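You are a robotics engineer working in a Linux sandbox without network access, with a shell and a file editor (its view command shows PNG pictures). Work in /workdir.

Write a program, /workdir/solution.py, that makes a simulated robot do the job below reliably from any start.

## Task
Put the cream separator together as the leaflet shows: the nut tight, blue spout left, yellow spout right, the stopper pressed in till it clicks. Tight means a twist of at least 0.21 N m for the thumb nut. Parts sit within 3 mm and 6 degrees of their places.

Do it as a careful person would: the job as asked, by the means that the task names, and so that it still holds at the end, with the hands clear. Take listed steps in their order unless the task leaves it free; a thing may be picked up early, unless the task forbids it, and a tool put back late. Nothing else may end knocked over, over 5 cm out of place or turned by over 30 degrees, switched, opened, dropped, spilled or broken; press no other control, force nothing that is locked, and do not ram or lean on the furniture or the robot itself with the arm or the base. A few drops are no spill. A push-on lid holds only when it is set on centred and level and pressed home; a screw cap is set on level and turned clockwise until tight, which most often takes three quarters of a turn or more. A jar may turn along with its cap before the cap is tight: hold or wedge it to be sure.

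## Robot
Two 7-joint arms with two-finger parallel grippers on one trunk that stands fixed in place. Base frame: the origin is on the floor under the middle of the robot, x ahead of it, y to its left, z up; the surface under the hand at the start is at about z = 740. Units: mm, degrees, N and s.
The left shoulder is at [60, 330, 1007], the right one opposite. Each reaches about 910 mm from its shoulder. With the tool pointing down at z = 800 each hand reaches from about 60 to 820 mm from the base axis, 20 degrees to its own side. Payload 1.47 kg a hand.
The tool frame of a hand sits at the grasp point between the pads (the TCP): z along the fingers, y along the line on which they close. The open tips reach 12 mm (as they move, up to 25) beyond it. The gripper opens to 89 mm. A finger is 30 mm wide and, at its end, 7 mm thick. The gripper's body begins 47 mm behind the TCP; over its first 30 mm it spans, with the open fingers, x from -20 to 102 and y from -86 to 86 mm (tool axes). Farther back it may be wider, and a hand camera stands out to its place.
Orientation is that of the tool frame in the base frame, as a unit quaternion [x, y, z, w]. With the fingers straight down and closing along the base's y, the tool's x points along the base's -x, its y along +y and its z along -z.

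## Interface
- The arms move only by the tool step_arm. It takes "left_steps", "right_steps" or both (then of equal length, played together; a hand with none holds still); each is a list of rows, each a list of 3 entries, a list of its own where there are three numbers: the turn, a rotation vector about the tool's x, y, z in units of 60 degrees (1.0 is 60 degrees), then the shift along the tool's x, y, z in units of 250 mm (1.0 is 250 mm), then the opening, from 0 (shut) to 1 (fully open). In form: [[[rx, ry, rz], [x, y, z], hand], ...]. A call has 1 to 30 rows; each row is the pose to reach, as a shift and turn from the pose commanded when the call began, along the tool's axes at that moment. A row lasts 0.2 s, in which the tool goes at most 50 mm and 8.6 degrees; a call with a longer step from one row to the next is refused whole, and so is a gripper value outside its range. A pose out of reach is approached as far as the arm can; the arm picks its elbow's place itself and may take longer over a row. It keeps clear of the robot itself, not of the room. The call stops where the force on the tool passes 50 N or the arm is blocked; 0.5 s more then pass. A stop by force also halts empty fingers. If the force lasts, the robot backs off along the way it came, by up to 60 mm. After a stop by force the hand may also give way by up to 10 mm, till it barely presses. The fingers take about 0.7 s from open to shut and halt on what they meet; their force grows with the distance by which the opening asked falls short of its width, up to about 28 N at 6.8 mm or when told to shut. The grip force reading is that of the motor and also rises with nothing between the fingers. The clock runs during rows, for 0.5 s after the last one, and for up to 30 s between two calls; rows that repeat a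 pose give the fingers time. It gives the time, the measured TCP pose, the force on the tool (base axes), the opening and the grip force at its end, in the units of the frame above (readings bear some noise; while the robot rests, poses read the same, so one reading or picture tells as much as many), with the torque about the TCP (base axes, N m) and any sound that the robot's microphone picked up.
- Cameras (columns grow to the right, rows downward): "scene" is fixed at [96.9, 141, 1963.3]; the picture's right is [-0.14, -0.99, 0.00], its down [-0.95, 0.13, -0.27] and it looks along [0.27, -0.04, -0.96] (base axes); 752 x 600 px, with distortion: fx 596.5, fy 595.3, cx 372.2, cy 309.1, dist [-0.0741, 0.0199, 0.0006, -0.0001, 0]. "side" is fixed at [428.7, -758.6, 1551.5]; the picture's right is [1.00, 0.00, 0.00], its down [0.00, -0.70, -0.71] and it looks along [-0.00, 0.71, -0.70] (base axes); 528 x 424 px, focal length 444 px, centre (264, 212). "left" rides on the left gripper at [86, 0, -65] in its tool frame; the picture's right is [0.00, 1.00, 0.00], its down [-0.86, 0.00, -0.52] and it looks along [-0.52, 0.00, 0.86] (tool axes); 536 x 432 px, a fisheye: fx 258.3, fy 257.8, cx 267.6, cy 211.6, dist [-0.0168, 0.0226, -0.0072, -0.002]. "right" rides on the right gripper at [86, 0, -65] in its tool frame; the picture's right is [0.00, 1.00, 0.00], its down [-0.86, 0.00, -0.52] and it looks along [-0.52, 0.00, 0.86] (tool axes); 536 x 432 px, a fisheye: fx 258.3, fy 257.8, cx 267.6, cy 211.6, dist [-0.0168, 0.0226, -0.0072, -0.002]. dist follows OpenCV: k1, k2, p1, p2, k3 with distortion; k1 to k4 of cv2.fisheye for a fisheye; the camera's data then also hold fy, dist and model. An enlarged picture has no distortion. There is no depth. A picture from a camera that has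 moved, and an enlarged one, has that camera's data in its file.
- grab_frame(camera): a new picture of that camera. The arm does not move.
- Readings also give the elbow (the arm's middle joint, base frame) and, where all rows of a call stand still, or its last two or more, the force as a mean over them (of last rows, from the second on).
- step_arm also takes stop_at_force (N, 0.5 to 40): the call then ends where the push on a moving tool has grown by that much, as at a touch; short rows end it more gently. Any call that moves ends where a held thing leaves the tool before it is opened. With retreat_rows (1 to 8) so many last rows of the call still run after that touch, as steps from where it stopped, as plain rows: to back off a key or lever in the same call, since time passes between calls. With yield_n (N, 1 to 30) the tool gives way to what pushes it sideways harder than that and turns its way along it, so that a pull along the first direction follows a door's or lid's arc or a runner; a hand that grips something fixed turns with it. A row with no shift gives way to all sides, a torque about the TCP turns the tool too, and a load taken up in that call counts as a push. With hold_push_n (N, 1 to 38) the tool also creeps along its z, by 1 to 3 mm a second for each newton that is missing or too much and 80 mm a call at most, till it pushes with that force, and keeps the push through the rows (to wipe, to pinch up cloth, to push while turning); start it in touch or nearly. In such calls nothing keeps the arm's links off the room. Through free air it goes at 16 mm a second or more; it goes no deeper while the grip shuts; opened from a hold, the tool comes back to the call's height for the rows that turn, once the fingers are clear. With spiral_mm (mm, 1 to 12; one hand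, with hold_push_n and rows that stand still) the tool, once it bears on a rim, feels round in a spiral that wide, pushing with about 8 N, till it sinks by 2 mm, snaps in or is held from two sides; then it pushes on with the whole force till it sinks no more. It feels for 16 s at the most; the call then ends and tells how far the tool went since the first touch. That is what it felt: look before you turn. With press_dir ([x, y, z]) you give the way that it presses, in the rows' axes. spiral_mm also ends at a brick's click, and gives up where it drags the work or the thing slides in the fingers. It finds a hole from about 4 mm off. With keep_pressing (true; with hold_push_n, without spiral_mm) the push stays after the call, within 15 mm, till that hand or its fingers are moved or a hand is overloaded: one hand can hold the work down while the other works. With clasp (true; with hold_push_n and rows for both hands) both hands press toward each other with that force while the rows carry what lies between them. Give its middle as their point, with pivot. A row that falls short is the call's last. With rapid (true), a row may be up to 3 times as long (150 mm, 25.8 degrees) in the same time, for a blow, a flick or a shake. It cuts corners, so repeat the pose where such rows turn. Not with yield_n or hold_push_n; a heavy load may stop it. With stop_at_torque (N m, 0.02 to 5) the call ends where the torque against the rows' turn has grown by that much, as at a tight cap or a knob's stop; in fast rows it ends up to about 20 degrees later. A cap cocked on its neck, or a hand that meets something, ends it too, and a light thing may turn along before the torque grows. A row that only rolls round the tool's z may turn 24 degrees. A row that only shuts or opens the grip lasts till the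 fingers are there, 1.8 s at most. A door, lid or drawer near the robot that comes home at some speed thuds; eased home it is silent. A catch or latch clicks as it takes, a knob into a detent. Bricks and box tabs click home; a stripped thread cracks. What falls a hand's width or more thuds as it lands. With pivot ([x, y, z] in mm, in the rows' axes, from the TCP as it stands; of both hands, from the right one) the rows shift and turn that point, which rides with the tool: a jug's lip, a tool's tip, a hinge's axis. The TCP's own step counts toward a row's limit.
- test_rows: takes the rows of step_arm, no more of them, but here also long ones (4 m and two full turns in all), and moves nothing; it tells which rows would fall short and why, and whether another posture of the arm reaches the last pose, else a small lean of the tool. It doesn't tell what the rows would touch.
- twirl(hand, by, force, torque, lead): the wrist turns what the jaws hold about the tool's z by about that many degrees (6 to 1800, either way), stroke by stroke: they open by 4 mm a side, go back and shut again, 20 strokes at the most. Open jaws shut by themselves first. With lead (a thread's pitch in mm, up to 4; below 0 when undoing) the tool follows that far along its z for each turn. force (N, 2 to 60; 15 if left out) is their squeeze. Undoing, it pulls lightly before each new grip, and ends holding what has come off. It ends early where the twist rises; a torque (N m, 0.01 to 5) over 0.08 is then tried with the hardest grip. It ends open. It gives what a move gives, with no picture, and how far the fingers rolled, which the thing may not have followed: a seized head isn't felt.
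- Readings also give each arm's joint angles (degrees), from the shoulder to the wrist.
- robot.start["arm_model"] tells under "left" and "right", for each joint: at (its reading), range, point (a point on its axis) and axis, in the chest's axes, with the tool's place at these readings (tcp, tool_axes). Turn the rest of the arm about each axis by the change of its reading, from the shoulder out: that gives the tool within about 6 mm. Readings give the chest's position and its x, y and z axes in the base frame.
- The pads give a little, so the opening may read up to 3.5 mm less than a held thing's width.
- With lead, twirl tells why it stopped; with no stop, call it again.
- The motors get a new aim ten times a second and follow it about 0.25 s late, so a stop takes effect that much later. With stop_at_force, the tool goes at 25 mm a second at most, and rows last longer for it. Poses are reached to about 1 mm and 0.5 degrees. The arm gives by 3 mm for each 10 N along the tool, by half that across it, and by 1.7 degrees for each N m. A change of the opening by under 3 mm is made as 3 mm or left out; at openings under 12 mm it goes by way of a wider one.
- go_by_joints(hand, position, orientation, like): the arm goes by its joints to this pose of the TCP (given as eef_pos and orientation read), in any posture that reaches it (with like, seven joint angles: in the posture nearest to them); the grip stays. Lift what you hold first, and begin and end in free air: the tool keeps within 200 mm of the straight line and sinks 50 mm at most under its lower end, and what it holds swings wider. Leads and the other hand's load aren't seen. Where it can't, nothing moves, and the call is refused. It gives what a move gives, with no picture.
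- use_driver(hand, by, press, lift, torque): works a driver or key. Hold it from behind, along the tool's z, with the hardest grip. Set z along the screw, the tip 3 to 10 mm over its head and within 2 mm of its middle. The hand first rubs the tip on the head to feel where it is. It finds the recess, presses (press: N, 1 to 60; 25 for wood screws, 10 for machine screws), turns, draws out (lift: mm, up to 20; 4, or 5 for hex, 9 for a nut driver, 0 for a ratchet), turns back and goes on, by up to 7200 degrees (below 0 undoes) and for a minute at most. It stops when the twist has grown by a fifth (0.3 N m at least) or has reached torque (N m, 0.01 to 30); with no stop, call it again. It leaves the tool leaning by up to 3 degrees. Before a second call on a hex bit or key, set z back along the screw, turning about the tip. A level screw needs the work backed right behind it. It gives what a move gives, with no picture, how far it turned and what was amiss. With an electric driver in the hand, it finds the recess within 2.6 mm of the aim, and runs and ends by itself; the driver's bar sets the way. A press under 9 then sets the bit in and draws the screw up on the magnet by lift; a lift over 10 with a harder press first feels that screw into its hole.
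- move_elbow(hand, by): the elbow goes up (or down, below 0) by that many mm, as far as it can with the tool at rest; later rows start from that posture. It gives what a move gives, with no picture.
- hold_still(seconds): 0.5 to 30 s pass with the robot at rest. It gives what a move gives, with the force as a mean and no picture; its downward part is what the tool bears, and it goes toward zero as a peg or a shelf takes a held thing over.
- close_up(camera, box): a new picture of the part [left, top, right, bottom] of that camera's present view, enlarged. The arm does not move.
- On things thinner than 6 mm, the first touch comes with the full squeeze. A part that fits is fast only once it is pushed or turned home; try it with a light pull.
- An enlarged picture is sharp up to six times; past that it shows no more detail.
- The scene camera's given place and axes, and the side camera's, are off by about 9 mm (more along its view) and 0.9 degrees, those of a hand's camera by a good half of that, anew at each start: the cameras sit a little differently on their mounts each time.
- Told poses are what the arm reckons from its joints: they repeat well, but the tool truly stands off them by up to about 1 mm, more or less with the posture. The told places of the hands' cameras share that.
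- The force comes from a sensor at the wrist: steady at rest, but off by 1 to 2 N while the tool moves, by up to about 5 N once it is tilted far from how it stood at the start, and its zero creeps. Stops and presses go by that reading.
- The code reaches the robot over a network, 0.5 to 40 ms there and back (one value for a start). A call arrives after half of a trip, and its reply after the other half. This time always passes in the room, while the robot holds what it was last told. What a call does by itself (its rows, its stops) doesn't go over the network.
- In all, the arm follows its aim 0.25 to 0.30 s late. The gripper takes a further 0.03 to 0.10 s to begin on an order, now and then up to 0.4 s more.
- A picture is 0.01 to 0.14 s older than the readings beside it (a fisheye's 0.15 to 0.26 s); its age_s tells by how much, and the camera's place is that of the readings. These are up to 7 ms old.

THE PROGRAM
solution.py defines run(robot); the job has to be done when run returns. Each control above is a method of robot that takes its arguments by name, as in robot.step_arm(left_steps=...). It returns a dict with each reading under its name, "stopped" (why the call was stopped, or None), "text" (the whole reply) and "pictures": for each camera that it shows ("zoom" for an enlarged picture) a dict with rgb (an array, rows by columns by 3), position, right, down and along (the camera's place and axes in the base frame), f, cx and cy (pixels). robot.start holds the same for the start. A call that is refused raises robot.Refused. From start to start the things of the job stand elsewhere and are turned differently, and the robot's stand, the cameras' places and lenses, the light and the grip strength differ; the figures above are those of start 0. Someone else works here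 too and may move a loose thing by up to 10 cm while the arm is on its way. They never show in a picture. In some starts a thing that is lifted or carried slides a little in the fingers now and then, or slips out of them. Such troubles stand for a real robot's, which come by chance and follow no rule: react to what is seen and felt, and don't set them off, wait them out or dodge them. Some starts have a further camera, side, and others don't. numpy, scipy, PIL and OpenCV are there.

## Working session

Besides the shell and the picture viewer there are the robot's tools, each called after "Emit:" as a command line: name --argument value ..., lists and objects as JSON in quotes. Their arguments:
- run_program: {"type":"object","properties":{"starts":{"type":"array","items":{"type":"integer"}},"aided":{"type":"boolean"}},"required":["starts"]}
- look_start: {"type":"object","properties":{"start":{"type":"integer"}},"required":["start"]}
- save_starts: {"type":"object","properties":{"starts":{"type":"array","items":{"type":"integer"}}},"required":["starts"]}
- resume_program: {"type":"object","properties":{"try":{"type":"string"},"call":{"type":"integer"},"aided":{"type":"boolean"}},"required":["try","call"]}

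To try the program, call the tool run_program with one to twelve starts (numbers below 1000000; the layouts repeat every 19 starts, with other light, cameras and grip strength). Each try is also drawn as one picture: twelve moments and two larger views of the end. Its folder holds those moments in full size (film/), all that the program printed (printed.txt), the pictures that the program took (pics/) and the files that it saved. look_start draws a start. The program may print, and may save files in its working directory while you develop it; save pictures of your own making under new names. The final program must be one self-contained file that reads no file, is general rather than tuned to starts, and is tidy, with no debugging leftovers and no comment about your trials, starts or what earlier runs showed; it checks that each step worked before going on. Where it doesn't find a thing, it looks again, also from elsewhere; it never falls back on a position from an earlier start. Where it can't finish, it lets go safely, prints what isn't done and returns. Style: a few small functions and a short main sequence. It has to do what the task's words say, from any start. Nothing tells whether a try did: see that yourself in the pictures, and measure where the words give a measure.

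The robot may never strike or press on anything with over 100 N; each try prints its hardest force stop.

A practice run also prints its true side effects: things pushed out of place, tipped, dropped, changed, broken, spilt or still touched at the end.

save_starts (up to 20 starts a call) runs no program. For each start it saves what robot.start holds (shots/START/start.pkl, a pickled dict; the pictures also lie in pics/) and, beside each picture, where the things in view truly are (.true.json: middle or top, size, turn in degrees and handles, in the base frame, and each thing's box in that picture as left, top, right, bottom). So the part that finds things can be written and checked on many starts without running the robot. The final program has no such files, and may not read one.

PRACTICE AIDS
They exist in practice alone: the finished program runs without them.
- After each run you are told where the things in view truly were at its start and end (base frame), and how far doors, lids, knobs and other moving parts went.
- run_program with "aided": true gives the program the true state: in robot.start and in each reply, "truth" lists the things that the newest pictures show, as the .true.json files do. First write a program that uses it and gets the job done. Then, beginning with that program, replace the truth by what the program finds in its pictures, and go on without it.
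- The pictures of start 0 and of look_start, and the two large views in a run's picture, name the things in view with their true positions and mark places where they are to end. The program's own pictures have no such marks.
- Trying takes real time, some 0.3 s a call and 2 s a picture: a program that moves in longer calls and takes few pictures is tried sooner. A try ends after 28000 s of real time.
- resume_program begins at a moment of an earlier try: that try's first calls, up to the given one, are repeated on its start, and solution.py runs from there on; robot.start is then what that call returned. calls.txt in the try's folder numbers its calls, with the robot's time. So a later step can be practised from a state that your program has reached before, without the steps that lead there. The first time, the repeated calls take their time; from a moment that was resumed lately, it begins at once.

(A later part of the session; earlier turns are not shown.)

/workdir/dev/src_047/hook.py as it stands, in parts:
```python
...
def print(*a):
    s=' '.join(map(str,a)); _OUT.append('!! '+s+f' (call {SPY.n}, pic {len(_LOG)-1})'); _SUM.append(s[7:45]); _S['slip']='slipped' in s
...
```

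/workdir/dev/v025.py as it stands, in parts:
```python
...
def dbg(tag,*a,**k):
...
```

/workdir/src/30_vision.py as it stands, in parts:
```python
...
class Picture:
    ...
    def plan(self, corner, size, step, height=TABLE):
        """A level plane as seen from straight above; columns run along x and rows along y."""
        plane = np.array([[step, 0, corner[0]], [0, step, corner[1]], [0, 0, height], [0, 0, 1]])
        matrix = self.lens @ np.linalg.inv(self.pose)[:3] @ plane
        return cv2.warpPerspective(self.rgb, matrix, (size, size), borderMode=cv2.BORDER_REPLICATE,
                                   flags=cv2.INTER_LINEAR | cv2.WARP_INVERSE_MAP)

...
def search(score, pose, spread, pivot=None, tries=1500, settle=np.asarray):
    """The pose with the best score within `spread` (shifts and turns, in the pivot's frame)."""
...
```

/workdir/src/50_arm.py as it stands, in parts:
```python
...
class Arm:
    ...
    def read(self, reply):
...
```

Emit:
run_program --starts '[132,133,134,135,136,137,138,139,140,141]'

```text
start 132: the program ran to its end; ended at 4563 s after 2230 calls; force stops 0; side effects: none; picture: runs/047_start132/film.png
truly, at the start (base frame, mm): bowl foot middle [428.0, 88.0, 755.0], turned 156.0 degrees; rubber ring middle [403.0, 223.0, 744.0], turned 47.0 degrees; steel cone middle [711.0, 67.0, 749.0], turned -163.0 degrees; steel cone middle [695.0, 396.0, 749.0], turned 13.0 degrees; steel cone middle [452.0, 444.0, 749.0], turned 50.0 degrees; brass cone middle [517.0, 361.0, 749.0], turned 178.0 degrees; bowl hood middle [552.0, 474.0, 768.0], turned -115.0 degrees; blue spout middle [429.0, -240.0, 765.0], turned -94.0 degrees; yellow spout middle [715.0, -217.0, 764.0], turned 71.0 degrees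; float chamber middle [412.0, -422.0, 761.0], turned -100.0 degrees; milk float middle [514.0, 222.0, 751.0], turned -48.0 degrees; milk tank middle [594.0, -455.0, 777.0], turned -147.0 degrees; thumb nut middle [555.0, 145.0, 747.0], turned 85.0 degrees; tank stopper middle [717.0, 178.0, 750.0], turned 79.0 degrees
truly, at the end (base frame, mm): bowl foot middle [530.0, 0.0, 809.0], turned 126.0 degrees; rubber ring middle [530.0, 0.0, 808.0], turned 96.0 degrees; steel cone middle [530.0, 0.0, 833.0], turned 147.0 degrees; steel cone middle [530.0, 0.0, 824.0], turned 13.0 degrees; steel cone middle [530.0, 0.0, 842.0], turned 177.0 degrees; brass cone middle [530.0, 0.0, 851.0], turned -153.0 degrees; bowl hood middle [529.0, 0.0, 840.0], turned -161.0 degrees; blue spout middle [529.0, 33.0, 816.0], turned 90.0 degrees; yellow spout middle [530.0, -32.0, 859.0], turned -90.0 degrees; float chamber middle [530.0, 1.0, 898.0], turned -55.0 degrees; milk float middle [531.0, 0.0, 900.0], turned -80.0 degrees; milk tank middle [435.0, -470.0, 777.0], turned 54.0 degrees; thumb nut middle [530.0, 0.0, 876.0], turned 93.0 degrees; tank stopper middle [717.0, 178.0, 750.0], turned 79.0 degrees
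put_on (steel cone): it slipped out of the fingers
put_on (steel cone): the fingers shut to 0.0 mm and not to 21 mm
put_on (steel cone): it slipped out of the fingers
put_on (steel cone): it does not sit in its place
put_on (milk tank): it slipped out of the fingers
put_on (milk tank): it is nowhere to be seen
put_on (milk tank): it does not stand up
put_on (milk tank): it does not stand up
put_on (milk tank): it does not stand up
put_on (milk tank): it is nowhere to be seen
put_on (milk tank): it is nowhere to be seen
put_on (milk tank): it is nowhere to be seen
Not done: put_on (milk tank), put_on (tank stopper), press_home (tank stopper), check_spouts (separator)

start 133: the program ran to its end; ended at 1160 s after 650 calls; force stops 0; side effects: none; picture: runs/047_start133/film.png
truly, at the start (base frame, mm): bowl foot middle [315.0, 180.0, 755.0], turned -111.0 degrees; rubber ring middle [369.0, 333.0, 744.0], turned 68.0 degrees; steel cone middle [432.0, 590.0, 749.0], turned -4.0 degrees; steel cone middle [719.0, 162.0, 749.0], turned -12.0 degrees; steel cone middle [404.0, 440.0, 749.0], turned 84.0 degrees; brass cone middle [468.0, 362.0, 749.0], turned 35.0 degrees; bowl hood middle [256.0, 294.0, 768.0], turned 64.0 degrees; blue spout middle [334.0, -36.0, 765.0], turned 105.0 degrees; yellow spout middle [488.0, -131.0, 764.0], turned -90.0 degrees; float chamber middle [405.0, -345.0, 761.0], turned 105.0 degrees; milk float middle [272.0, 439.0, 751.0], turned 55.0 degrees; milk tank middle [651.0, -259.0, 777.0], turned 70.0 degrees; thumb nut middle [420.0, 211.0, 747.0], turned 137.0 degrees; tank stopper middle [684.0, 109.0, 750.0], turned -57.0 degrees; tap block middle [570.0, 360.0, 751.0], turned -90.0 degrees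; separator leaflet middle [800.0, 438.0, 873.0], turned -92.0 degrees
truly, at the end (base frame, mm): bowl foot middle [430.0, 100.0, 809.0], turned -129.0 degrees; rubber ring middle [430.0, 100.0, 808.0], turned -41.0 degrees; steel cone middle [430.0, 100.0, 833.0], turned -66.0 degrees; steel cone middle [430.0, 100.0, 842.0], turned -72.0 degrees; steel cone middle [430.0, 100.0, 824.0], turned 68.0 degrees; brass cone middle [430.0, 100.0, 851.0], turned 4.0 degrees; bowl hood middle [430.0, 100.0, 841.0], turned 47.0 degrees; blue spout middle [431.0, 132.0, 816.0], turned 89.0 degrees; yellow spout middle [431.0, 67.0, 859.0], turned -89.0 degrees; float chamber middle [430.0, 100.0, 898.0], turned 149.0 degrees; milk float middle [429.0, 100.0, 900.0], turned 25.0 degrees; milk tank middle [431.0, 99.0, 951.0], turned 114.0 degrees; thumb nut middle [430.0, 100.0, 876.0], turned -80.0 degrees; tank stopper middle [431.0, 99.0, 968.0], turned 36.0 degrees; tap block middle [570.0, 360.0, 751.0], turned -90.0 degrees
put_on (bowl foot): it is no longer where it was
The separator is put together.

start 134: the program ran to its end; ended at 1111 s after 620 calls; force stops 0; side effects: none; picture: runs/047_start134/film.png
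truly, at the start (base frame, mm): bowl foot middle [374.0, 311.0, 755.0], turned 102.0 degrees; rubber ring middle [498.0, 230.0, 744.0], turned -177.0 degrees; steel cone middle [568.0, 379.0, 749.0], turned 108.0 degrees; steel cone middle [497.0, 397.0, 749.0], turned 5.0 degrees; steel cone middle [722.0, 92.0, 749.0], turned -154.0 degrees; brass cone middle [528.0, 502.0, 749.0], turned 13.0 degrees; bowl hood middle [517.0, 144.0, 768.0], turned 146.0 degrees; blue spout middle [406.0, -21.0, 765.0], turned 67.0 degrees; yellow spout middle [674.0, -180.0, 764.0], turned -35.0 degrees; float chamber middle [436.0, -478.0, 761.0], turned 148.0 degrees; milk float middle [727.0, 321.0, 751.0], turned -98.0 degrees; milk tank middle [622.0, -450.0, 777.0], turned 83.0 degrees; thumb nut middle [654.0, 141.0, 747.0], turned 55.0 degrees; tank stopper middle [734.0, 254.0, 750.0], turned 160.0 degrees
truly, at the end (base frame, mm): bowl foot middle [530.0, 0.0, 809.0], turned 75.0 degrees; rubber ring middle [530.0, 0.0, 808.0], turned -155.0 degrees; steel cone middle [530.0, 0.0, 833.0], turned 77.0 degrees; steel cone middle [530.0, 0.0, 824.0], turned -26.0 degrees; steel cone middle [530.0, 0.0, 842.0], turned 172.0 degrees; brass cone middle [530.0, 0.0, 851.0], turned -38.0 degrees; bowl hood middle [530.0, 0.0, 840.0], turned 155.0 degrees; blue spout middle [531.0, 32.0, 816.0], turned 89.0 degrees; yellow spout middle [531.0, -32.0, 859.0], turned -89.0 degrees; float chamber middle [530.0, 0.0, 898.0], turned -152.0 degrees; milk float middle [530.0, 0.0, 900.0], turned -143.0 degrees; milk tank middle [531.0, 1.0, 951.0], turned 129.0 degrees; thumb nut middle [530.0, 0.0, 876.0], turned 114.0 degrees; tank stopper middle [531.0, 1.0, 968.0], turned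 -154.0 degrees
The separator is put together.

start 135: the program ran to its end; ended at 1149 s after 624 calls; force stops 0; side effects: none; picture: runs/047_start135/film.png
truly, at the start (base frame, mm): bowl foot middle [323.0, -156.0, 755.0], turned 61.0 degrees; rubber ring middle [363.0, -44.0, 744.0], turned -146.0 degrees; steel cone middle [353.0, 120.0, 749.0], turned -47.0 degrees; steel cone middle [379.0, 252.0, 749.0], turned 75.0 degrees; steel cone middle [469.0, 18.0, 749.0], turned -43.0 degrees; brass cone middle [510.0, 125.0, 749.0], turned -126.0 degrees; bowl hood middle [343.0, 350.0, 768.0], turned -161.0 degrees; blue spout middle [333.0, -322.0, 765.0], turned -91.0 degrees; yellow spout middle [675.0, -225.0, 764.0], turned -86.0 degrees; float chamber middle [385.0, -502.0, 761.0], turned -69.0 degrees; milk float middle [657.0, 48.0, 751.0], turned 136.0 degrees; milk tank middle [622.0, -566.0, 777.0], turned 163.0 degrees; thumb nut middle [541.0, 17.0, 747.0], turned -43.0 degrees; tank stopper middle [741.0, -15.0, 750.0], turned -83.0 degrees
truly, at the end (base frame, mm): bowl foot middle [480.0, -100.0, 809.0], turned 76.0 degrees; rubber ring middle [480.0, -100.0, 808.0], turned 76.0 degrees; steel cone middle [480.0, -100.0, 833.0], turned -60.0 degrees; steel cone middle [480.0, -100.0, 842.0], turned 45.0 degrees; steel cone middle [480.0, -100.0, 824.0], turned -119.0 degrees; brass cone middle [480.0, -100.0, 851.0], turned -141.0 degrees; bowl hood middle [481.0, -100.0, 840.0], turned 94.0 degrees; blue spout middle [481.0, -68.0, 816.0], turned 90.0 degrees; yellow spout middle [480.0, -133.0, 859.0], turned -91.0 degrees; float chamber middle [481.0, -100.0, 898.0], turned -25.0 degrees; milk float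 middle [480.0, -100.0, 900.0], turned 123.0 degrees; milk tank middle [481.0, -100.0, 951.0], turned -151.0 degrees; thumb nut middle [480.0, -100.0, 876.0], turned 28.0 degrees; tank stopper middle [481.0, -100.0, 968.0], turned -145.0 degrees
The separator is put together.

start 136: the program ran to its end; ended at 1089 s after 603 calls; force stops 0; side effects: none; picture: runs/047_start136/film.png
truly, at the start (base frame, mm): bowl foot middle [330.0, 13.0, 755.0], turned 147.0 degrees; rubber ring middle [672.0, 299.0, 744.0], turned 38.0 degrees; steel cone middle [330.0, 127.0, 749.0], turned 48.0 degrees; steel cone middle [507.0, 384.0, 749.0], turned 8.0 degrees; steel cone middle [406.0, 232.0, 749.0], turned -29.0 degrees; brass cone middle [739.0, -29.0, 749.0], turned 173.0 degrees; bowl hood middle [413.0, 144.0, 768.0], turned 11.0 degrees; blue spout middle [348.0, -257.0, 765.0], turned -97.0 degrees; yellow spout middle [513.0, -235.0, 764.0], turned -109.0 degrees; float chamber middle [423.0, -493.0, 761.0], turned 130.0 degrees; milk float middle [411.0, 392.0, 751.0], turned 115.0 degrees; milk tank middle [718.0, -414.0, 777.0], turned -51.0 degrees; thumb nut middle [511.0, 178.0, 747.0], turned -174.0 degrees; tank stopper middle [603.0, 113.0, 750.0], turned 135.0 degrees; tap block middle [620.0, 210.0, 751.0], turned -90.0 degrees
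truly, at the end (base frame, mm): bowl foot middle [480.0, -50.0, 809.0], turned 134.0 degrees; rubber ring middle [480.0, -50.0, 808.0], turned -103.0 degrees; steel cone middle [480.0, -50.0, 824.0], turned 32.0 degrees; steel cone middle [480.0, -50.0, 842.0], turned -22.0 degrees; steel cone middle [480.0, -50.0, 833.0], turned -46.0 degrees; brass cone middle [480.0, -50.0, 851.0], turned -130.0 degrees; bowl hood middle [480.0, -51.0, 841.0], turned -7.0 degrees; blue spout middle [480.0, -17.0, 816.0], turned 91.0 degrees; yellow spout middle [480.0, -82.0, 859.0], turned -89.0 degrees; float chamber middle [479.0, -50.0, 898.0], turned -171.0 degrees; milk float middle [480.0, -51.0, 900.0], turned 56.0 degrees; milk tank middle [480.0, -50.0, 951.0], turned -51.0 degrees; thumb nut middle [480.0, -50.0, 876.0], turned -24.0 degrees; tank stopper middle [480.0, -50.0, 968.0], turned 47.0 degrees
The separator is put together.

start 137: the program ran to its end; ended at 1294 s after 670 calls; force stops 0; side effects: none; picture: runs/047_start137/film.png
truly, at the start (base frame, mm): bowl foot middle [324.0, 217.0, 755.0], turned 19.0 degrees; rubber ring middle [409.0, 416.0, 744.0], turned 74.0 degrees; steel cone middle [570.0, 343.0, 749.0], turned 54.0 degrees; steel cone middle [545.0, 221.0, 749.0], turned -97.0 degrees; steel cone middle [451.0, 149.0, 749.0], turned 95.0 degrees; brass cone middle [320.0, -150.0, 749.0], turned 8.0 degrees; bowl hood middle [432.0, 64.0, 768.0], turned -153.0 degrees; blue spout middle [368.0, -297.0, 765.0], turned -93.0 degrees; yellow spout middle [526.0, -236.0, 764.0], turned 107.0 degrees; float chamber middle [443.0, -553.0, 761.0], turned -4.0 degrees; milk float middle [659.0, -3.0, 751.0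], turned -158.0 degrees; milk tank middle [758.0, -425.0, 777.0], turned 15.0 degrees; thumb nut middle [540.0, 57.0, 747.0], turned 53.0 degrees; tank stopper middle [668.0, 101.0, 750.0], turned 70.0 degrees; tap block middle [620.0, 210.0, 751.0], turned -90.0 degrees; separator leaflet middle [846.0, 228.0, 873.0], turned -94.0 degrees
truly, at the end (base frame, mm): bowl foot middle [480.0, -50.0, 809.0], turned -12.0 degrees; rubber ring middle [480.0, -51.0, 808.0], turned 142.0 degrees; steel cone middle [480.0, -50.0, 833.0], turned 19.0 degrees; steel cone middle [480.0, -50.0, 824.0], turned -130.0 degrees; steel cone middle [480.0, -50.0, 842.0], turned 77.0 degrees; brass cone middle [480.0, -50.0, 851.0], turned 19.0 degrees; bowl hood middle [480.0, -49.0, 840.0], turned 142.0 degrees; blue spout middle [479.0, -18.0, 816.0], turned 92.0 degrees; yellow spout middle [481.0, -82.0, 859.0], turned -90.0 degrees; float chamber middle [480.0, -49.0, 898.0], turned 55.0 degrees; milk float middle [479.0, -50.0, 900.0], turned -142.0 degrees; milk tank middle [480.0, -49.0, 951.0], turned -15.0 degrees; thumb nut middle [480.0, -50.0, 875.0], turned -4.0 degrees; tank stopper middle [480.0, -49.0, 968.0], turned 43.0 degrees
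put_on (rubber ring): it slipped out of the fingers
The separator is put together.

start 138: the program ran to its end; ended at 1802 s after 920 calls; force stops 0; side effects: sr tap on the floor; picture: runs/047_start138/film.png
truly, at the start (base frame, mm): bowl foot middle [331.0, 64.0, 755.0], turned -20.0 degrees; rubber ring middle [345.0, 197.0, 744.0], turned -39.0 degrees; steel cone middle [443.0, 89.0, 749.0], turned -79.0 degrees; steel cone middle [388.0, 363.0, 749.0], turned 17.0 degrees; steel cone middle [654.0, 311.0, 749.0], turned -110.0 degrees; brass cone middle [533.0, 109.0, 749.0], turned -3.0 degrees; bowl hood middle [456.0, 216.0, 768.0], turned -7.0 degrees; blue spout middle [371.0, -175.0, 765.0], turned 117.0 degrees; yellow spout middle [580.0, -251.0, 764.0], turned 12.0 degrees; float chamber middle [393.0, -392.0, 761.0], turned 8.0 degrees; milk float middle [546.0, 273.0, 751.0], turned -17.0 degrees; milk tank middle [597.0, -513.0, 777.0], turned 76.0 degrees; thumb nut middle [396.0, -17.0, 747.0], turned 86.0 degrees; tank stopper middle [617.0, 82.0, 750.0], turned -147.0 degrees; tap block middle [620.0, 210.0, 751.0], turned -90.0 degrees
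truly, at the end (base frame, mm): bowl foot middle [480.0, -50.0, 809.0], turned -49.0 degrees; rubber ring middle [480.0, -51.0, 808.0], turned -119.0 degrees; steel cone middle [480.0, -50.0, 824.0], turned -88.0 degrees; steel cone middle [480.0, -51.0, 833.0], turned -26.0 degrees; steel cone middle [480.0, -50.0, 842.0], turned -140.0 degrees; brass cone middle [480.0, -50.0, 851.0], turned -20.0 degrees; bowl hood middle [481.0, -50.0, 840.0], turned -39.0 degrees; blue spout middle [480.0, -17.0, 816.0], turned 90.0 degrees; yellow spout middle [481.0, -82.0, 859.0], turned -90.0 degrees; float chamber middle [480.0, -50.0, 898.0], turned 40.0 degrees; milk float middle [481.0, -51.0, 900.0], turned -62.0 degrees; milk tank middle [480.0, -50.0, 951.0], turned 136.0 degrees; thumb nut middle [480.0, -50.0, 876.0], turned -148.0 degrees; tank stopper middle [240.0, 531.0, 10.0], turned 159.0 degrees
put_on (steel cone): the fingers shut to 0.0 mm and not to 21 mm
put_on (thumb nut): it slipped out of the fingers
put_on (float chamber): it slipped out of the fingers
put_on (tank stopper): it slipped out of the fingers
put_on (tank stopper): it is nowhere to be seen
put_on (tank stopper): it is nowhere to be seen
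put_on (tank stopper): it is nowhere to be seen
put_on (tank stopper): it is nowhere to be seen
put_on (tank stopper): it is nowhere to be seen
put_on (tank stopper): it is nowhere to be seen
put_on (tank stopper): it is nowhere to be seen
Not done: put_on (tank stopper), press_home (tank stopper), check_spouts (separator)

start 139: the program ran to its end; ended at 1115 s after 613 calls; force stops 0; side effects: none; picture: runs/047_start139/film.png
truly, at the start (base frame, mm): bowl foot middle [525.0, 201.0, 755.0], turned -36.0 degrees; rubber ring middle [256.0, 435.0, 744.0], turned -52.0 degrees; steel cone middle [603.0, 79.0, 749.0], turned 43.0 degrees; steel cone middle [274.0, 44.0, 749.0], turned 75.0 degrees; steel cone middle [336.0, 284.0, 749.0], turned -167.0 degrees; brass cone middle [632.0, 362.0, 749.0], turned 108.0 degrees; bowl hood middle [489.0, 448.0, 768.0], turned -162.0 degrees; blue spout middle [324.0, -148.0, 765.0], turned -84.0 degrees; yellow spout middle [524.0, -116.0, 764.0], turned -67.0 degrees; float chamber middle [303.0, -364.0, 761.0], turned -166.0 degrees; milk float middle [337.0, 441.0, 751.0], turned 7.0 degrees; milk tank middle [534.0, -416.0, 777.0], turned 82.0 degrees; thumb nut middle [445.0, 214.0, 747.0], turned -76.0 degrees; tank stopper middle [634.0, 139.0, 750.0], turned -120.0 degrees; tap block middle [624.0, 210.0, 751.0], turned -91.0 degrees
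truly, at the end (base frame, mm): bowl foot middle [430.0, 50.0, 809.0], turned -50.0 degrees; rubber ring middle [429.0, 51.0, 808.0], turned 168.0 degrees; steel cone middle [430.0, 50.0, 842.0], turned 13.0 degrees; steel cone middle [430.0, 50.0, 824.0], turned 61.0 degrees; steel cone middle [430.0, 50.0, 833.0], turned 163.0 degrees; brass cone middle [430.0, 50.0, 851.0], turned 75.0 degrees; bowl hood middle [430.0, 50.0, 840.0], turned 150.0 degrees; blue spout middle [430.0, 83.0, 816.0], turned 89.0 degrees; yellow spout middle [430.0, 18.0, 859.0], turned -89.0 degrees; float chamber middle [429.0, 50.0, 898.0], turned -152.0 degrees; milk float middle [429.0, 50.0, 900.0], turned -38.0 degrees; milk tank middle [430.0, 50.0, 951.0], turned 142.0 degrees; thumb nut middle [430.0, 50.0, 876.0], turned -8.0 degrees; tank stopper middle [430.0, 50.0, 968.0], turned 37.0 degrees
The separator is put together.

start 140: the program ran to its end; ended at 1122 s after 611 calls; force stops 0; side effects: none; picture: runs/047_start140/film.png
truly, at the start (base frame, mm): bowl foot middle [444.0, 229.0, 755.0], turned -153.0 degrees; rubber ring middle [330.0, -83.0, 744.0], turned -37.0 degrees; steel cone middle [749.0, -58.0, 749.0], turned 179.0 degrees; steel cone middle [353.0, 120.0, 749.0], turned -68.0 degrees; steel cone middle [348.0, 375.0, 749.0], turned -94.0 degrees; brass cone middle [335.0, 11.0, 749.0], turned 54.0 degrees; bowl hood middle [339.0, 271.0, 768.0], turned 94.0 degrees; blue spout middle [356.0, -263.0, 765.0], turned -83.0 degrees; yellow spout middle [664.0, -206.0, 764.0], turned -18.0 degrees; float chamber middle [409.0, -528.0, 761.0], turned -140.0 degrees; milk float middle [503.0, 409.0, 751.0], turned -179.0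 degrees; milk tank middle [623.0, -503.0, 777.0], turned -44.0 degrees; thumb nut middle [587.0, 107.0, 747.0], turned -73.0 degrees; tank stopper middle [673.0, 130.0, 750.0], turned -180.0 degrees
truly, at the end (base frame, mm): bowl foot middle [480.0, -50.0, 809.0], turned 179.0 degrees; rubber ring middle [480.0, -50.0, 808.0], turned -151.0 degrees; steel cone middle [480.0, -51.0, 842.0], turned -139.0 degrees; steel cone middle [480.0, -50.0, 824.0], turned -89.0 degrees; steel cone middle [480.0, -50.0, 833.0], turned -156.0 degrees; brass cone middle [480.0, -50.0, 851.0], turned 39.0 degrees; bowl hood middle [480.0, -50.0, 840.0], turned 63.0 degrees; blue spout middle [479.0, -19.0, 816.0], turned 91.0 degrees; yellow spout middle [480.0, -82.0, 859.0], turned -89.0 degrees; float chamber middle [481.0, -50.0, 898.0], turned -82.0 degrees; milk float middle [481.0, -51.0, 900.0], turned 122.0 degrees; milk tank middle [480.0, -50.0, 951.0], turned 16.0 degrees; thumb nut middle [480.0, -50.0, 876.0], turned -3.0 degrees; tank stopper middle [480.0, -50.0, 968.0], turned -131.0 degrees
The separator is put together.

start 141: the program ran to its end; ended at 1004 s after 458 calls; force stops 0; side effects: sr bowl foot on the floor; picture: runs/047_start141/film.png
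truly, at the start (base frame, mm): bowl foot middle [316.0, -132.0, 755.0], turned 101.0 degrees; rubber ring middle [357.0, -43.0, 744.0], turned 103.0 degrees; steel cone middle [639.0, 93.0, 749.0], turned -116.0 degrees; steel cone middle [481.0, 71.0, 749.0], turned 97.0 degrees; steel cone middle [327.0, 381.0, 749.0], turned 157.0 degrees; brass cone middle [360.0, 117.0, 749.0], turned -2.0 degrees; bowl hood middle [461.0, 287.0, 768.0], turned 10.0 degrees; blue spout middle [392.0, -294.0, 765.0], turned -112.0 degrees; yellow spout middle [657.0, -321.0, 764.0], turned 22.0 degrees; float chamber middle [339.0, -477.0, 761.0], turned -9.0 degrees; milk float middle [492.0, 368.0, 751.0], turned 91.0 degrees; milk tank middle [543.0, -535.0, 777.0], turned -14.0 degrees; thumb nut middle [558.0, 129.0, 747.0], turned -50.0 degrees; tank stopper middle [628.0, 246.0, 750.0], turned 140.0 degrees; tap block middle [552.0, 238.0, 751.0], turned -58.0 degrees
truly, at the end (base frame, mm): bowl foot middle [158.0, -99.0, 64.0], turned 59.0 degrees; rubber ring middle [357.0, -43.0, 744.0], turned 103.0 degrees; steel cone middle [639.0, 93.0, 749.0], turned -116.0 degrees; steel cone middle [481.0, 71.0, 749.0], turned 97.0 degrees; steel cone middle [327.0, 381.0, 749.0], turned 157.0 degrees; brass cone middle [360.0, 117.0, 749.0], turned -2.0 degrees; bowl hood middle [461.0, 287.0, 768.0], turned 10.0 degrees; blue spout middle [392.0, -294.0, 765.0], turned -112.0 degrees; yellow spout middle [657.0, -321.0, 764.0], turned 22.0 degrees; float chamber middle [339.0, -477.0, 761.0], turned -9.0 degrees; milk float middle [492.0, 368.0, 751.0], turned 91.0 degrees; milk tank middle [543.0, -535.0, 777.0], turned -14.0 degrees; thumb nut middle [558.0, 129.0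, 747.0], turned -50.0 degrees; tank stopper middle [628.0, 246.0, 750.0], turned 140.0 degrees; tap block middle [552.0, 238.0, 751.0], turned -58.0 degrees
put_on (bowl foot): it slipped out of the fingers
put_on (bowl foot): it is nowhere to be seen
put_on (bowl foot): it is nowhere to be seen
put_on (bowl foot): it is nowhere to be seen
put_on (bowl foot): it is nowhere to be seen
put_on (bowl foot): it is nowhere to be seen
put_on (bowl foot): it is nowhere to be seen
put_on (bowl foot): it is nowhere to be seen
Not done: put_on (bowl foot), put_on (rubber ring), put_on (steel cone), put_on (steel cone), put_on (steel cone), put_on (brass cone), put_on (bowl hood), put_on (thumb nut), tighten (thumb nut), free_float (milk float), put_on (blue spout), put_on (yellow spout), put_on (float chamber), put_on (milk float), free_stopper (milk tank), put_on (milk tank), put_on (tank stopper), press_home (tank stopper), check_spouts (separator)
```

View /workdir/runs/047_start132/film.png

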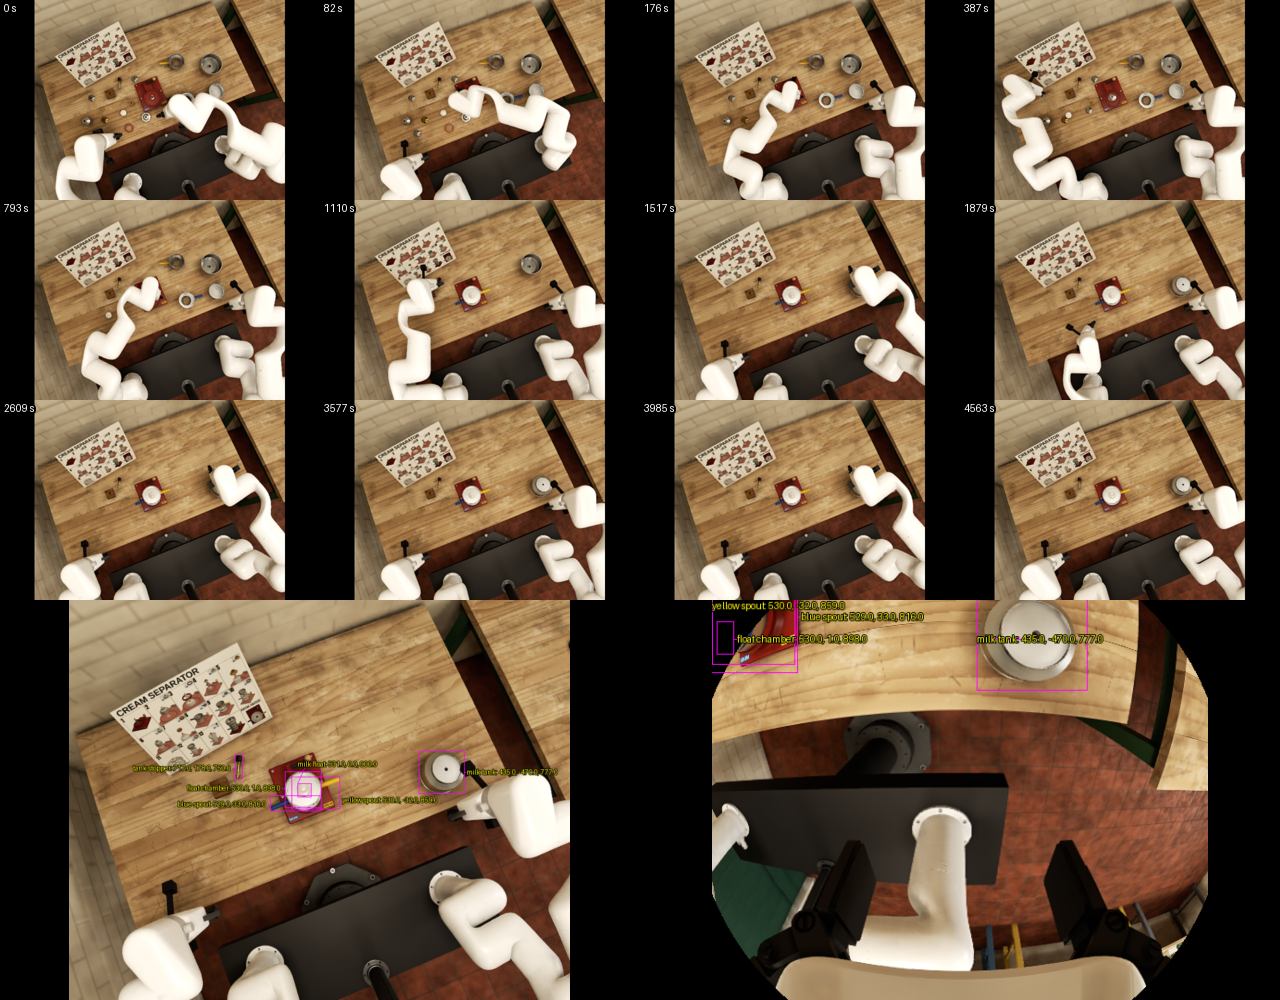

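```bash
cd /workdir && for s in 132 138 141; do ls runs/047_start$s; ls runs/047_start$s/pics | wc -l; done; head -5 runs/047_start141/calls.txt | cut -c1-300
```

```text
calls.txt
film
film.png
pics
printed.txt
solution.py
956
calls.txt
film
film.png
pics
printed.txt
solution.py
368
calls.txt
film
film.png
pics
printed.txt
solution.py
204
1 1.1 s hold_still
2 1.1 s grab_frame
3 2.1 s hold_still
4 2.1 s grab_frame
5 7.1 s step_arm
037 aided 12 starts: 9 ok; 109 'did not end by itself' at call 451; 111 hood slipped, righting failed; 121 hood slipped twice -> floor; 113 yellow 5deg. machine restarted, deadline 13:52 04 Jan
after restart: unfinished() shape-aware + (0,0) relocation once; float short=1.5; dev/fake.py mk(k) synthetic bench from shots; dev/turns.py
038: align (comb to 17mm) turns spouts back but shifts stack 2-3mm -> trying full squeeze (039, dev/y.py skews spouts). dropped giver's look_in_hand (fit wrong 12%)
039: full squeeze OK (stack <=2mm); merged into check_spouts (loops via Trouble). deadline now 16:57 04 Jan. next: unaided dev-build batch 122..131
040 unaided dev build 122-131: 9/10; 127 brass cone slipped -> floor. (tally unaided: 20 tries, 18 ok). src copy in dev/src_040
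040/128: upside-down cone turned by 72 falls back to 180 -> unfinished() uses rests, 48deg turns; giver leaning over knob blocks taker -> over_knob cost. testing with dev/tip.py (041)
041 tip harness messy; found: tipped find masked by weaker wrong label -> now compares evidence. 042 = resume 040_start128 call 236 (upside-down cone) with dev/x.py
```

```bash
cd /workdir
for f in runs/0[2-4]*/dbg.txt; do if grep -q "nowhere" $f; then echo "## $f"; grep -m1 '^survey' $f | cut -c1-30; grep -B14 -m1 'nowhere' $f | grep -a 'plan\|slipped\|==\|lies' | tail -4 | cut -c1-130; fi; done 2>/dev/null | head -70
```

```text
## runs/022_start42/dbg.txt
survey [480.1 -49.4]0.1 [479.3
== tip bowl foot call 176 t 267 cpu 80
== tip bowl hood call 287 t 482 cpu 255
## runs/022_start53/dbg.txt
survey [430.4 -99.9]0.4 [429.9
!!        it slipped out of the fingers (call 131, pic 19)
== tip bowl foot call 133 t 206 cpu 69
  lies [280.0, 7.0, 755.0] t0
== tip bowl hood call 148 t 234 cpu 70
## runs/023_start42/dbg.txt
survey [480.1 -49.4]0.1 [479.5
== tip milk float call 299 t 562 cpu 318
== tip thumb nut call 317 t 597 cpu 319
## runs/024_start50/dbg.txt
survey [429.7 -50.1]-0.1 [430.
== tip brass cone call 84 t 96 cpu 57
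## runs/025_start66/dbg.txt
survey [529.8 49.7]0.1 [529.5 
  lies [369.0, 363.0, 744.0] t0
 plan left tw108 tilt35 [396 361 771] tw5 tilt35 [515 28 835]
!! put_on (rubber ring): it slipped out of the fingers (call 158, pic 30)
  lies [39.0, 194.0, 50.0] t0
## runs/037_start121/dbg.txt
survey [480.4 -49.1]0.1 [479.2
!! put_on (bowl hood): it slipped out of the fingers (call 330, pic 62)
  lies [420.0, 367.0, 767.0] t125
!! put_on (bowl hood): it slipped out of the fingers (call 399, pic 76)
  lies [287.0, 475.0, 27.0] t125
## runs/040_start127/dbg.txt
survey [430.0 100.3]0.0 [430.0
== put_on brass cone call 317 t 516 cpu 250
 plan right tw-5 tilt0 [273 128 776] tw11 tilt0 [430 100 879]
!! put_on (brass cone): it slipped out of the fingers (call 338, pic 63)
  lies 
## runs/041_start122/dbg.txt
survey [479.9 -49.6]0.1 [480.2
== tip bowl hood call 131 t 206 cpu 138
## runs/041_start124/dbg.txt
survey [480.5 -0.5]0.0 [480.4 
== tip bowl foot call 291 t 520 cpu 667
## runs/041_start131/dbg.txt
survey [480.2 -0.2]-0.0 [480.4
  lies [449.0, 485.0, 749.0] t0
== tip bowl foot call 260 t 468 cpu 254
## runs/043_start128/dbg.txt
survey [428.5 50.5]0.2 [429.3 
== right steel cone call 80 t 470 cpu 101
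== stand_up steel cone call 80 t 470 cpu 101
## runs/044_start128/dbg.txt
survey [428.5 50.6]0.3 [429.3 
== right steel cone call 80 t 470 cpu 122
## runs/045_start128/dbg.txt
survey [428.4 50.6]0.3 [429.3 
== right steel cone call 80 t 469 cpu 106
```

View /workdir/runs/047_start138/film.png

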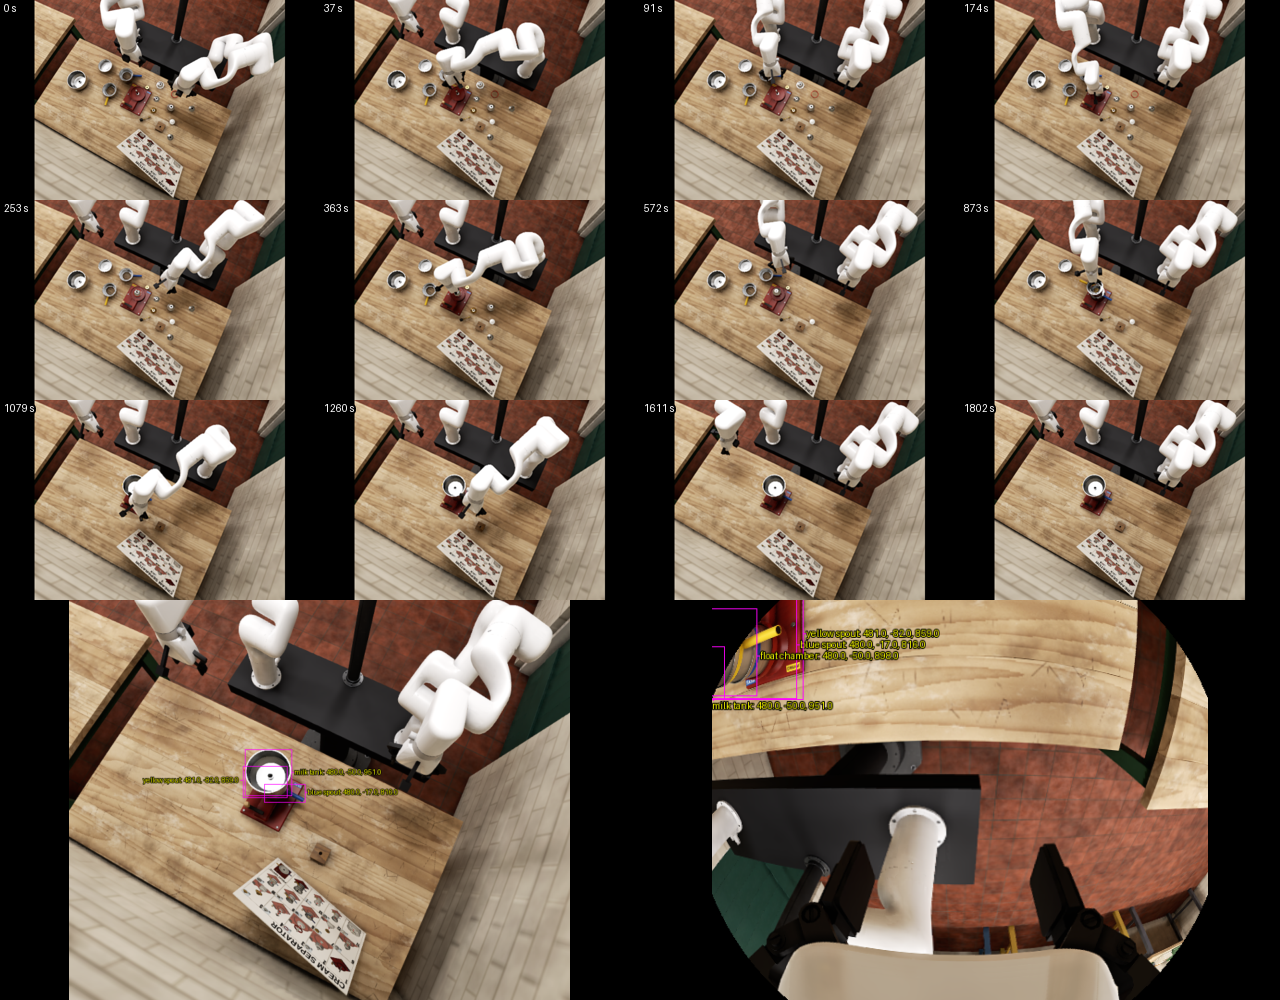

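```bash
cd /workdir && cat > dev/scatter.py <<'EOF'
import glob,re,numpy as np
rows=[]
for f in sorted(glob.glob('/workdir/runs/0[1-4]*/dbg.txt')):
    L=open(f).read().split('\n'); base=None; plan=None
    for i,l in enumerate(L):
        if l.startswith('survey'):
            m=re.findall(r'-?\d+\.?\d*',l); base=np.array(m[:2],float)
        if l.startswith(' plan'): plan=np.array(re.search(r'\[([^\]]*)\]',l).group(1).split(),float)
        if 'slipped' in l and 'put_on' in l:
            name=re.search(r'\((.*?)\)',l).group(1); to=None; t='?'
            for k in L[i+1:i+14]:
                if k.startswith('  lies ['):
                    c=[(np.array(a.split(','),float),b) for a,b in re.findall(r'\[([^\]]*)\] t(\d+)',k)]
                    if len(c)==1: to,t=c[0]; break
                if k.startswith(' plan'): to=np.array(re.search(r'\[([^\]]*)\]',k).group(1).split(),float); t='up'; break
                if k.startswith(' turn'): to=np.array(re.search(r'\[([^\]]*)\]',k).group(1).split(),float); t='tip'; break
            if base is not None and plan is not None:
                rows.append((name,f.split('/')[3][:3]+'_'+f.split('/')[3][9:],np.round(plan[:2]-base).astype(int),None if to is None else np.round(to[:2]-plan[:2]).astype(int),t))
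for r in sorted(rows,key=lambda r:r[0].split()[-1]): print(r[0].split()[-1],r[1],r[2],r[3],r[4],end=' | ')
print(len(rows))
EOF
python dev/scatter.py; ls dev; ls shots | wc -l
```

```text
chamber 037_115 [-119 -521] [ 56 177] 0 | cone 016_25 [176 397] [ 3 -2] up | cone 017_20 [ 37 379] [1 1] up | cone 017_28 [-100  483] [1 2] up | cone 017_31 [108 356] [-4  0] up | cone 017_31 [-120   18] [ 9 -2] up | cone 017_31 [-110   16] [-4 -7] up | cone 017_31 [-114    9] [-1 -1] up | cone 017_31 [-116    8] [0 2] up | cone 019_50 [-54 321] [ -8 -15] up | cone 025_60 [250  16] [ 8 -1] 0 | cone 025_62 [-92 413] [-23 -15] up | cone 031_76 [  2 491] [ 6 -7] up | cone 031_76 [  8 484] [-1  0] up | cone 031_82 [201 312] [-201 -312] 2 | cone 035_101 [-161  -14] [1 0] up | cone 035_104 [212  14] [-12  38] up | cone 036_101 [173  30] [ 4 -3] up | cone 036_102 [-146   61] [-5  5] 0 | cone 036_102 [-152   66] [ 3 -2] 0 | cone 036_104 [-82 214] [ 31 -96] up | cone 037_115 [-33 397] [ 71 -18] up | cone 040_123 [115 152] [ 2 -3] up | cone 040_127 [-45 188] [1 1] up | cone 040_127 [-157   28] None ? | cone 040_128 [132 360] [  -4 -228] tip | cone 040_128 [132 360] [-102 -117] up | float 025_64 [ 23 459] [ -33 -324] 0 | foot 025_57 [-114   81] [ 0 -1] 0 | foot 030_73 [-170  419] [-11   4] 0 | foot 036_101 [ 95 150] [2 6] 0 | foot 036_101 [ 97 156] [-38 -11] 0 | foot 037_115 [-161  311] [3 6] 0 | foot 040_129 [-151  108] [-1 -1] up | hood 017_20 [-13 144] [-617  106] 125 | hood 030_75 [ 23 475] [-1  6] 0 | hood 030_82 [ 59 399] [ 176 -130] 125 | hood 035_101 [ 67 398] [ -18 -198] 0 | hood 037_111 [-18 136] [123   9] 124 | hood 037_121 [-138  320] [78 96] 125 | hood 037_121 [-138  320] [-55 204] 125 | hood 040_130 [-18 136] [ 74 -15] up | nut 016_25 [ 15 164] None ? | nut 031_76 [-10 112] [4 2] 0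 | nut 031_76 [ -6 114] [0 2] 0 | nut 037_120 [ 15 164] [0 0] 0 | nut 040_129 [ 10 298] [ -5 -14] up | ring 016_20 [-20 254] [-5  7] up | ring 016_25 [-200  391] [33 23] up | ring 025_66 [-151  314] [-10  -1] 0 | ring 025_66 [-134  311] [-357 -167] 0 | ring 036_101 [-165  410] [ -1 -14] 0 | ring 037_121 [-166  -11] [10 -8] up | ring 040_127 [-85 519] [  1 -68] up | spout 017_23 [ -72 -180] [-172  275] 24 | spout 025_57 [-123 -202] [ 5 40] 0 | spout 025_64 [ 164 -194] [  6 -63] 0 | spout 030_75 [ 130 -268] [49 46] 0 | spout 036_104 [ 109 -150] [-9 -4] 0 | spout 037_120 [  64 -182] [  0 -10] 0 | spout 040_128 [-170 -147] [-29  -1] up | spout 040_129 [-158 -146] [-9 17] up | stopper 016_20 [206 256] [ 23 -52] up | stopper 017_24 [130 138] [-252 -232] 88 | stopper 017_24 [-122  -85] [ 45 725] 88 | stopper 019_36 [-145  260] [-68  11] 76 | stopper 025_64 [192 189] [-244   -6] 88 | stopper 030_75 [180 181] [63  3] 88 | stopper 030_76 [-44 261] [4 0] 88 | stopper 036_101 [207  84] [-208  -86] 0 | stopper 036_104 [179 182] [ 22 -10] 88 | stopper 040_130 [208 238] [-20 -86] up | stopper 040_130 [188 152] [  7 -35] up | tank 017_24 [ 134 -398] [   3 -119] 0 | tank 030_82 [ 105 -396] [-13 -66] 0 | tank 040_131 [ 191 -338] [-76 182] up | 76
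a.png
b.png
ba.py
before_wrap.py
cal.pkl
cal14.pkl
cal2.pkl
core.py
costs.py
drop.py
e.py
e1.py
e2.py
e3.py
e4.py
ed.py
fake.py
final_032.py
final_047.py
good017.py
good019.py
h.sh
lib0.py
lm.py
m.py
m0.png
m1.png
m2.png
m3.png
mont.py
off.py
p4.py
prof.py
prof2.py
prof3.py
proto.py
scatter.py
sm.py
src_040
src_047
stack.py
t
t.py
t1.py
t10.py
t11.py
t12.py
t13.py
t2.py
t3.py
t4.py
t5.py
t6.py
t7.py
t8.py
t9.py
tip.py
tr.py
turns.py
v025.py
x.py
y.py
19
```

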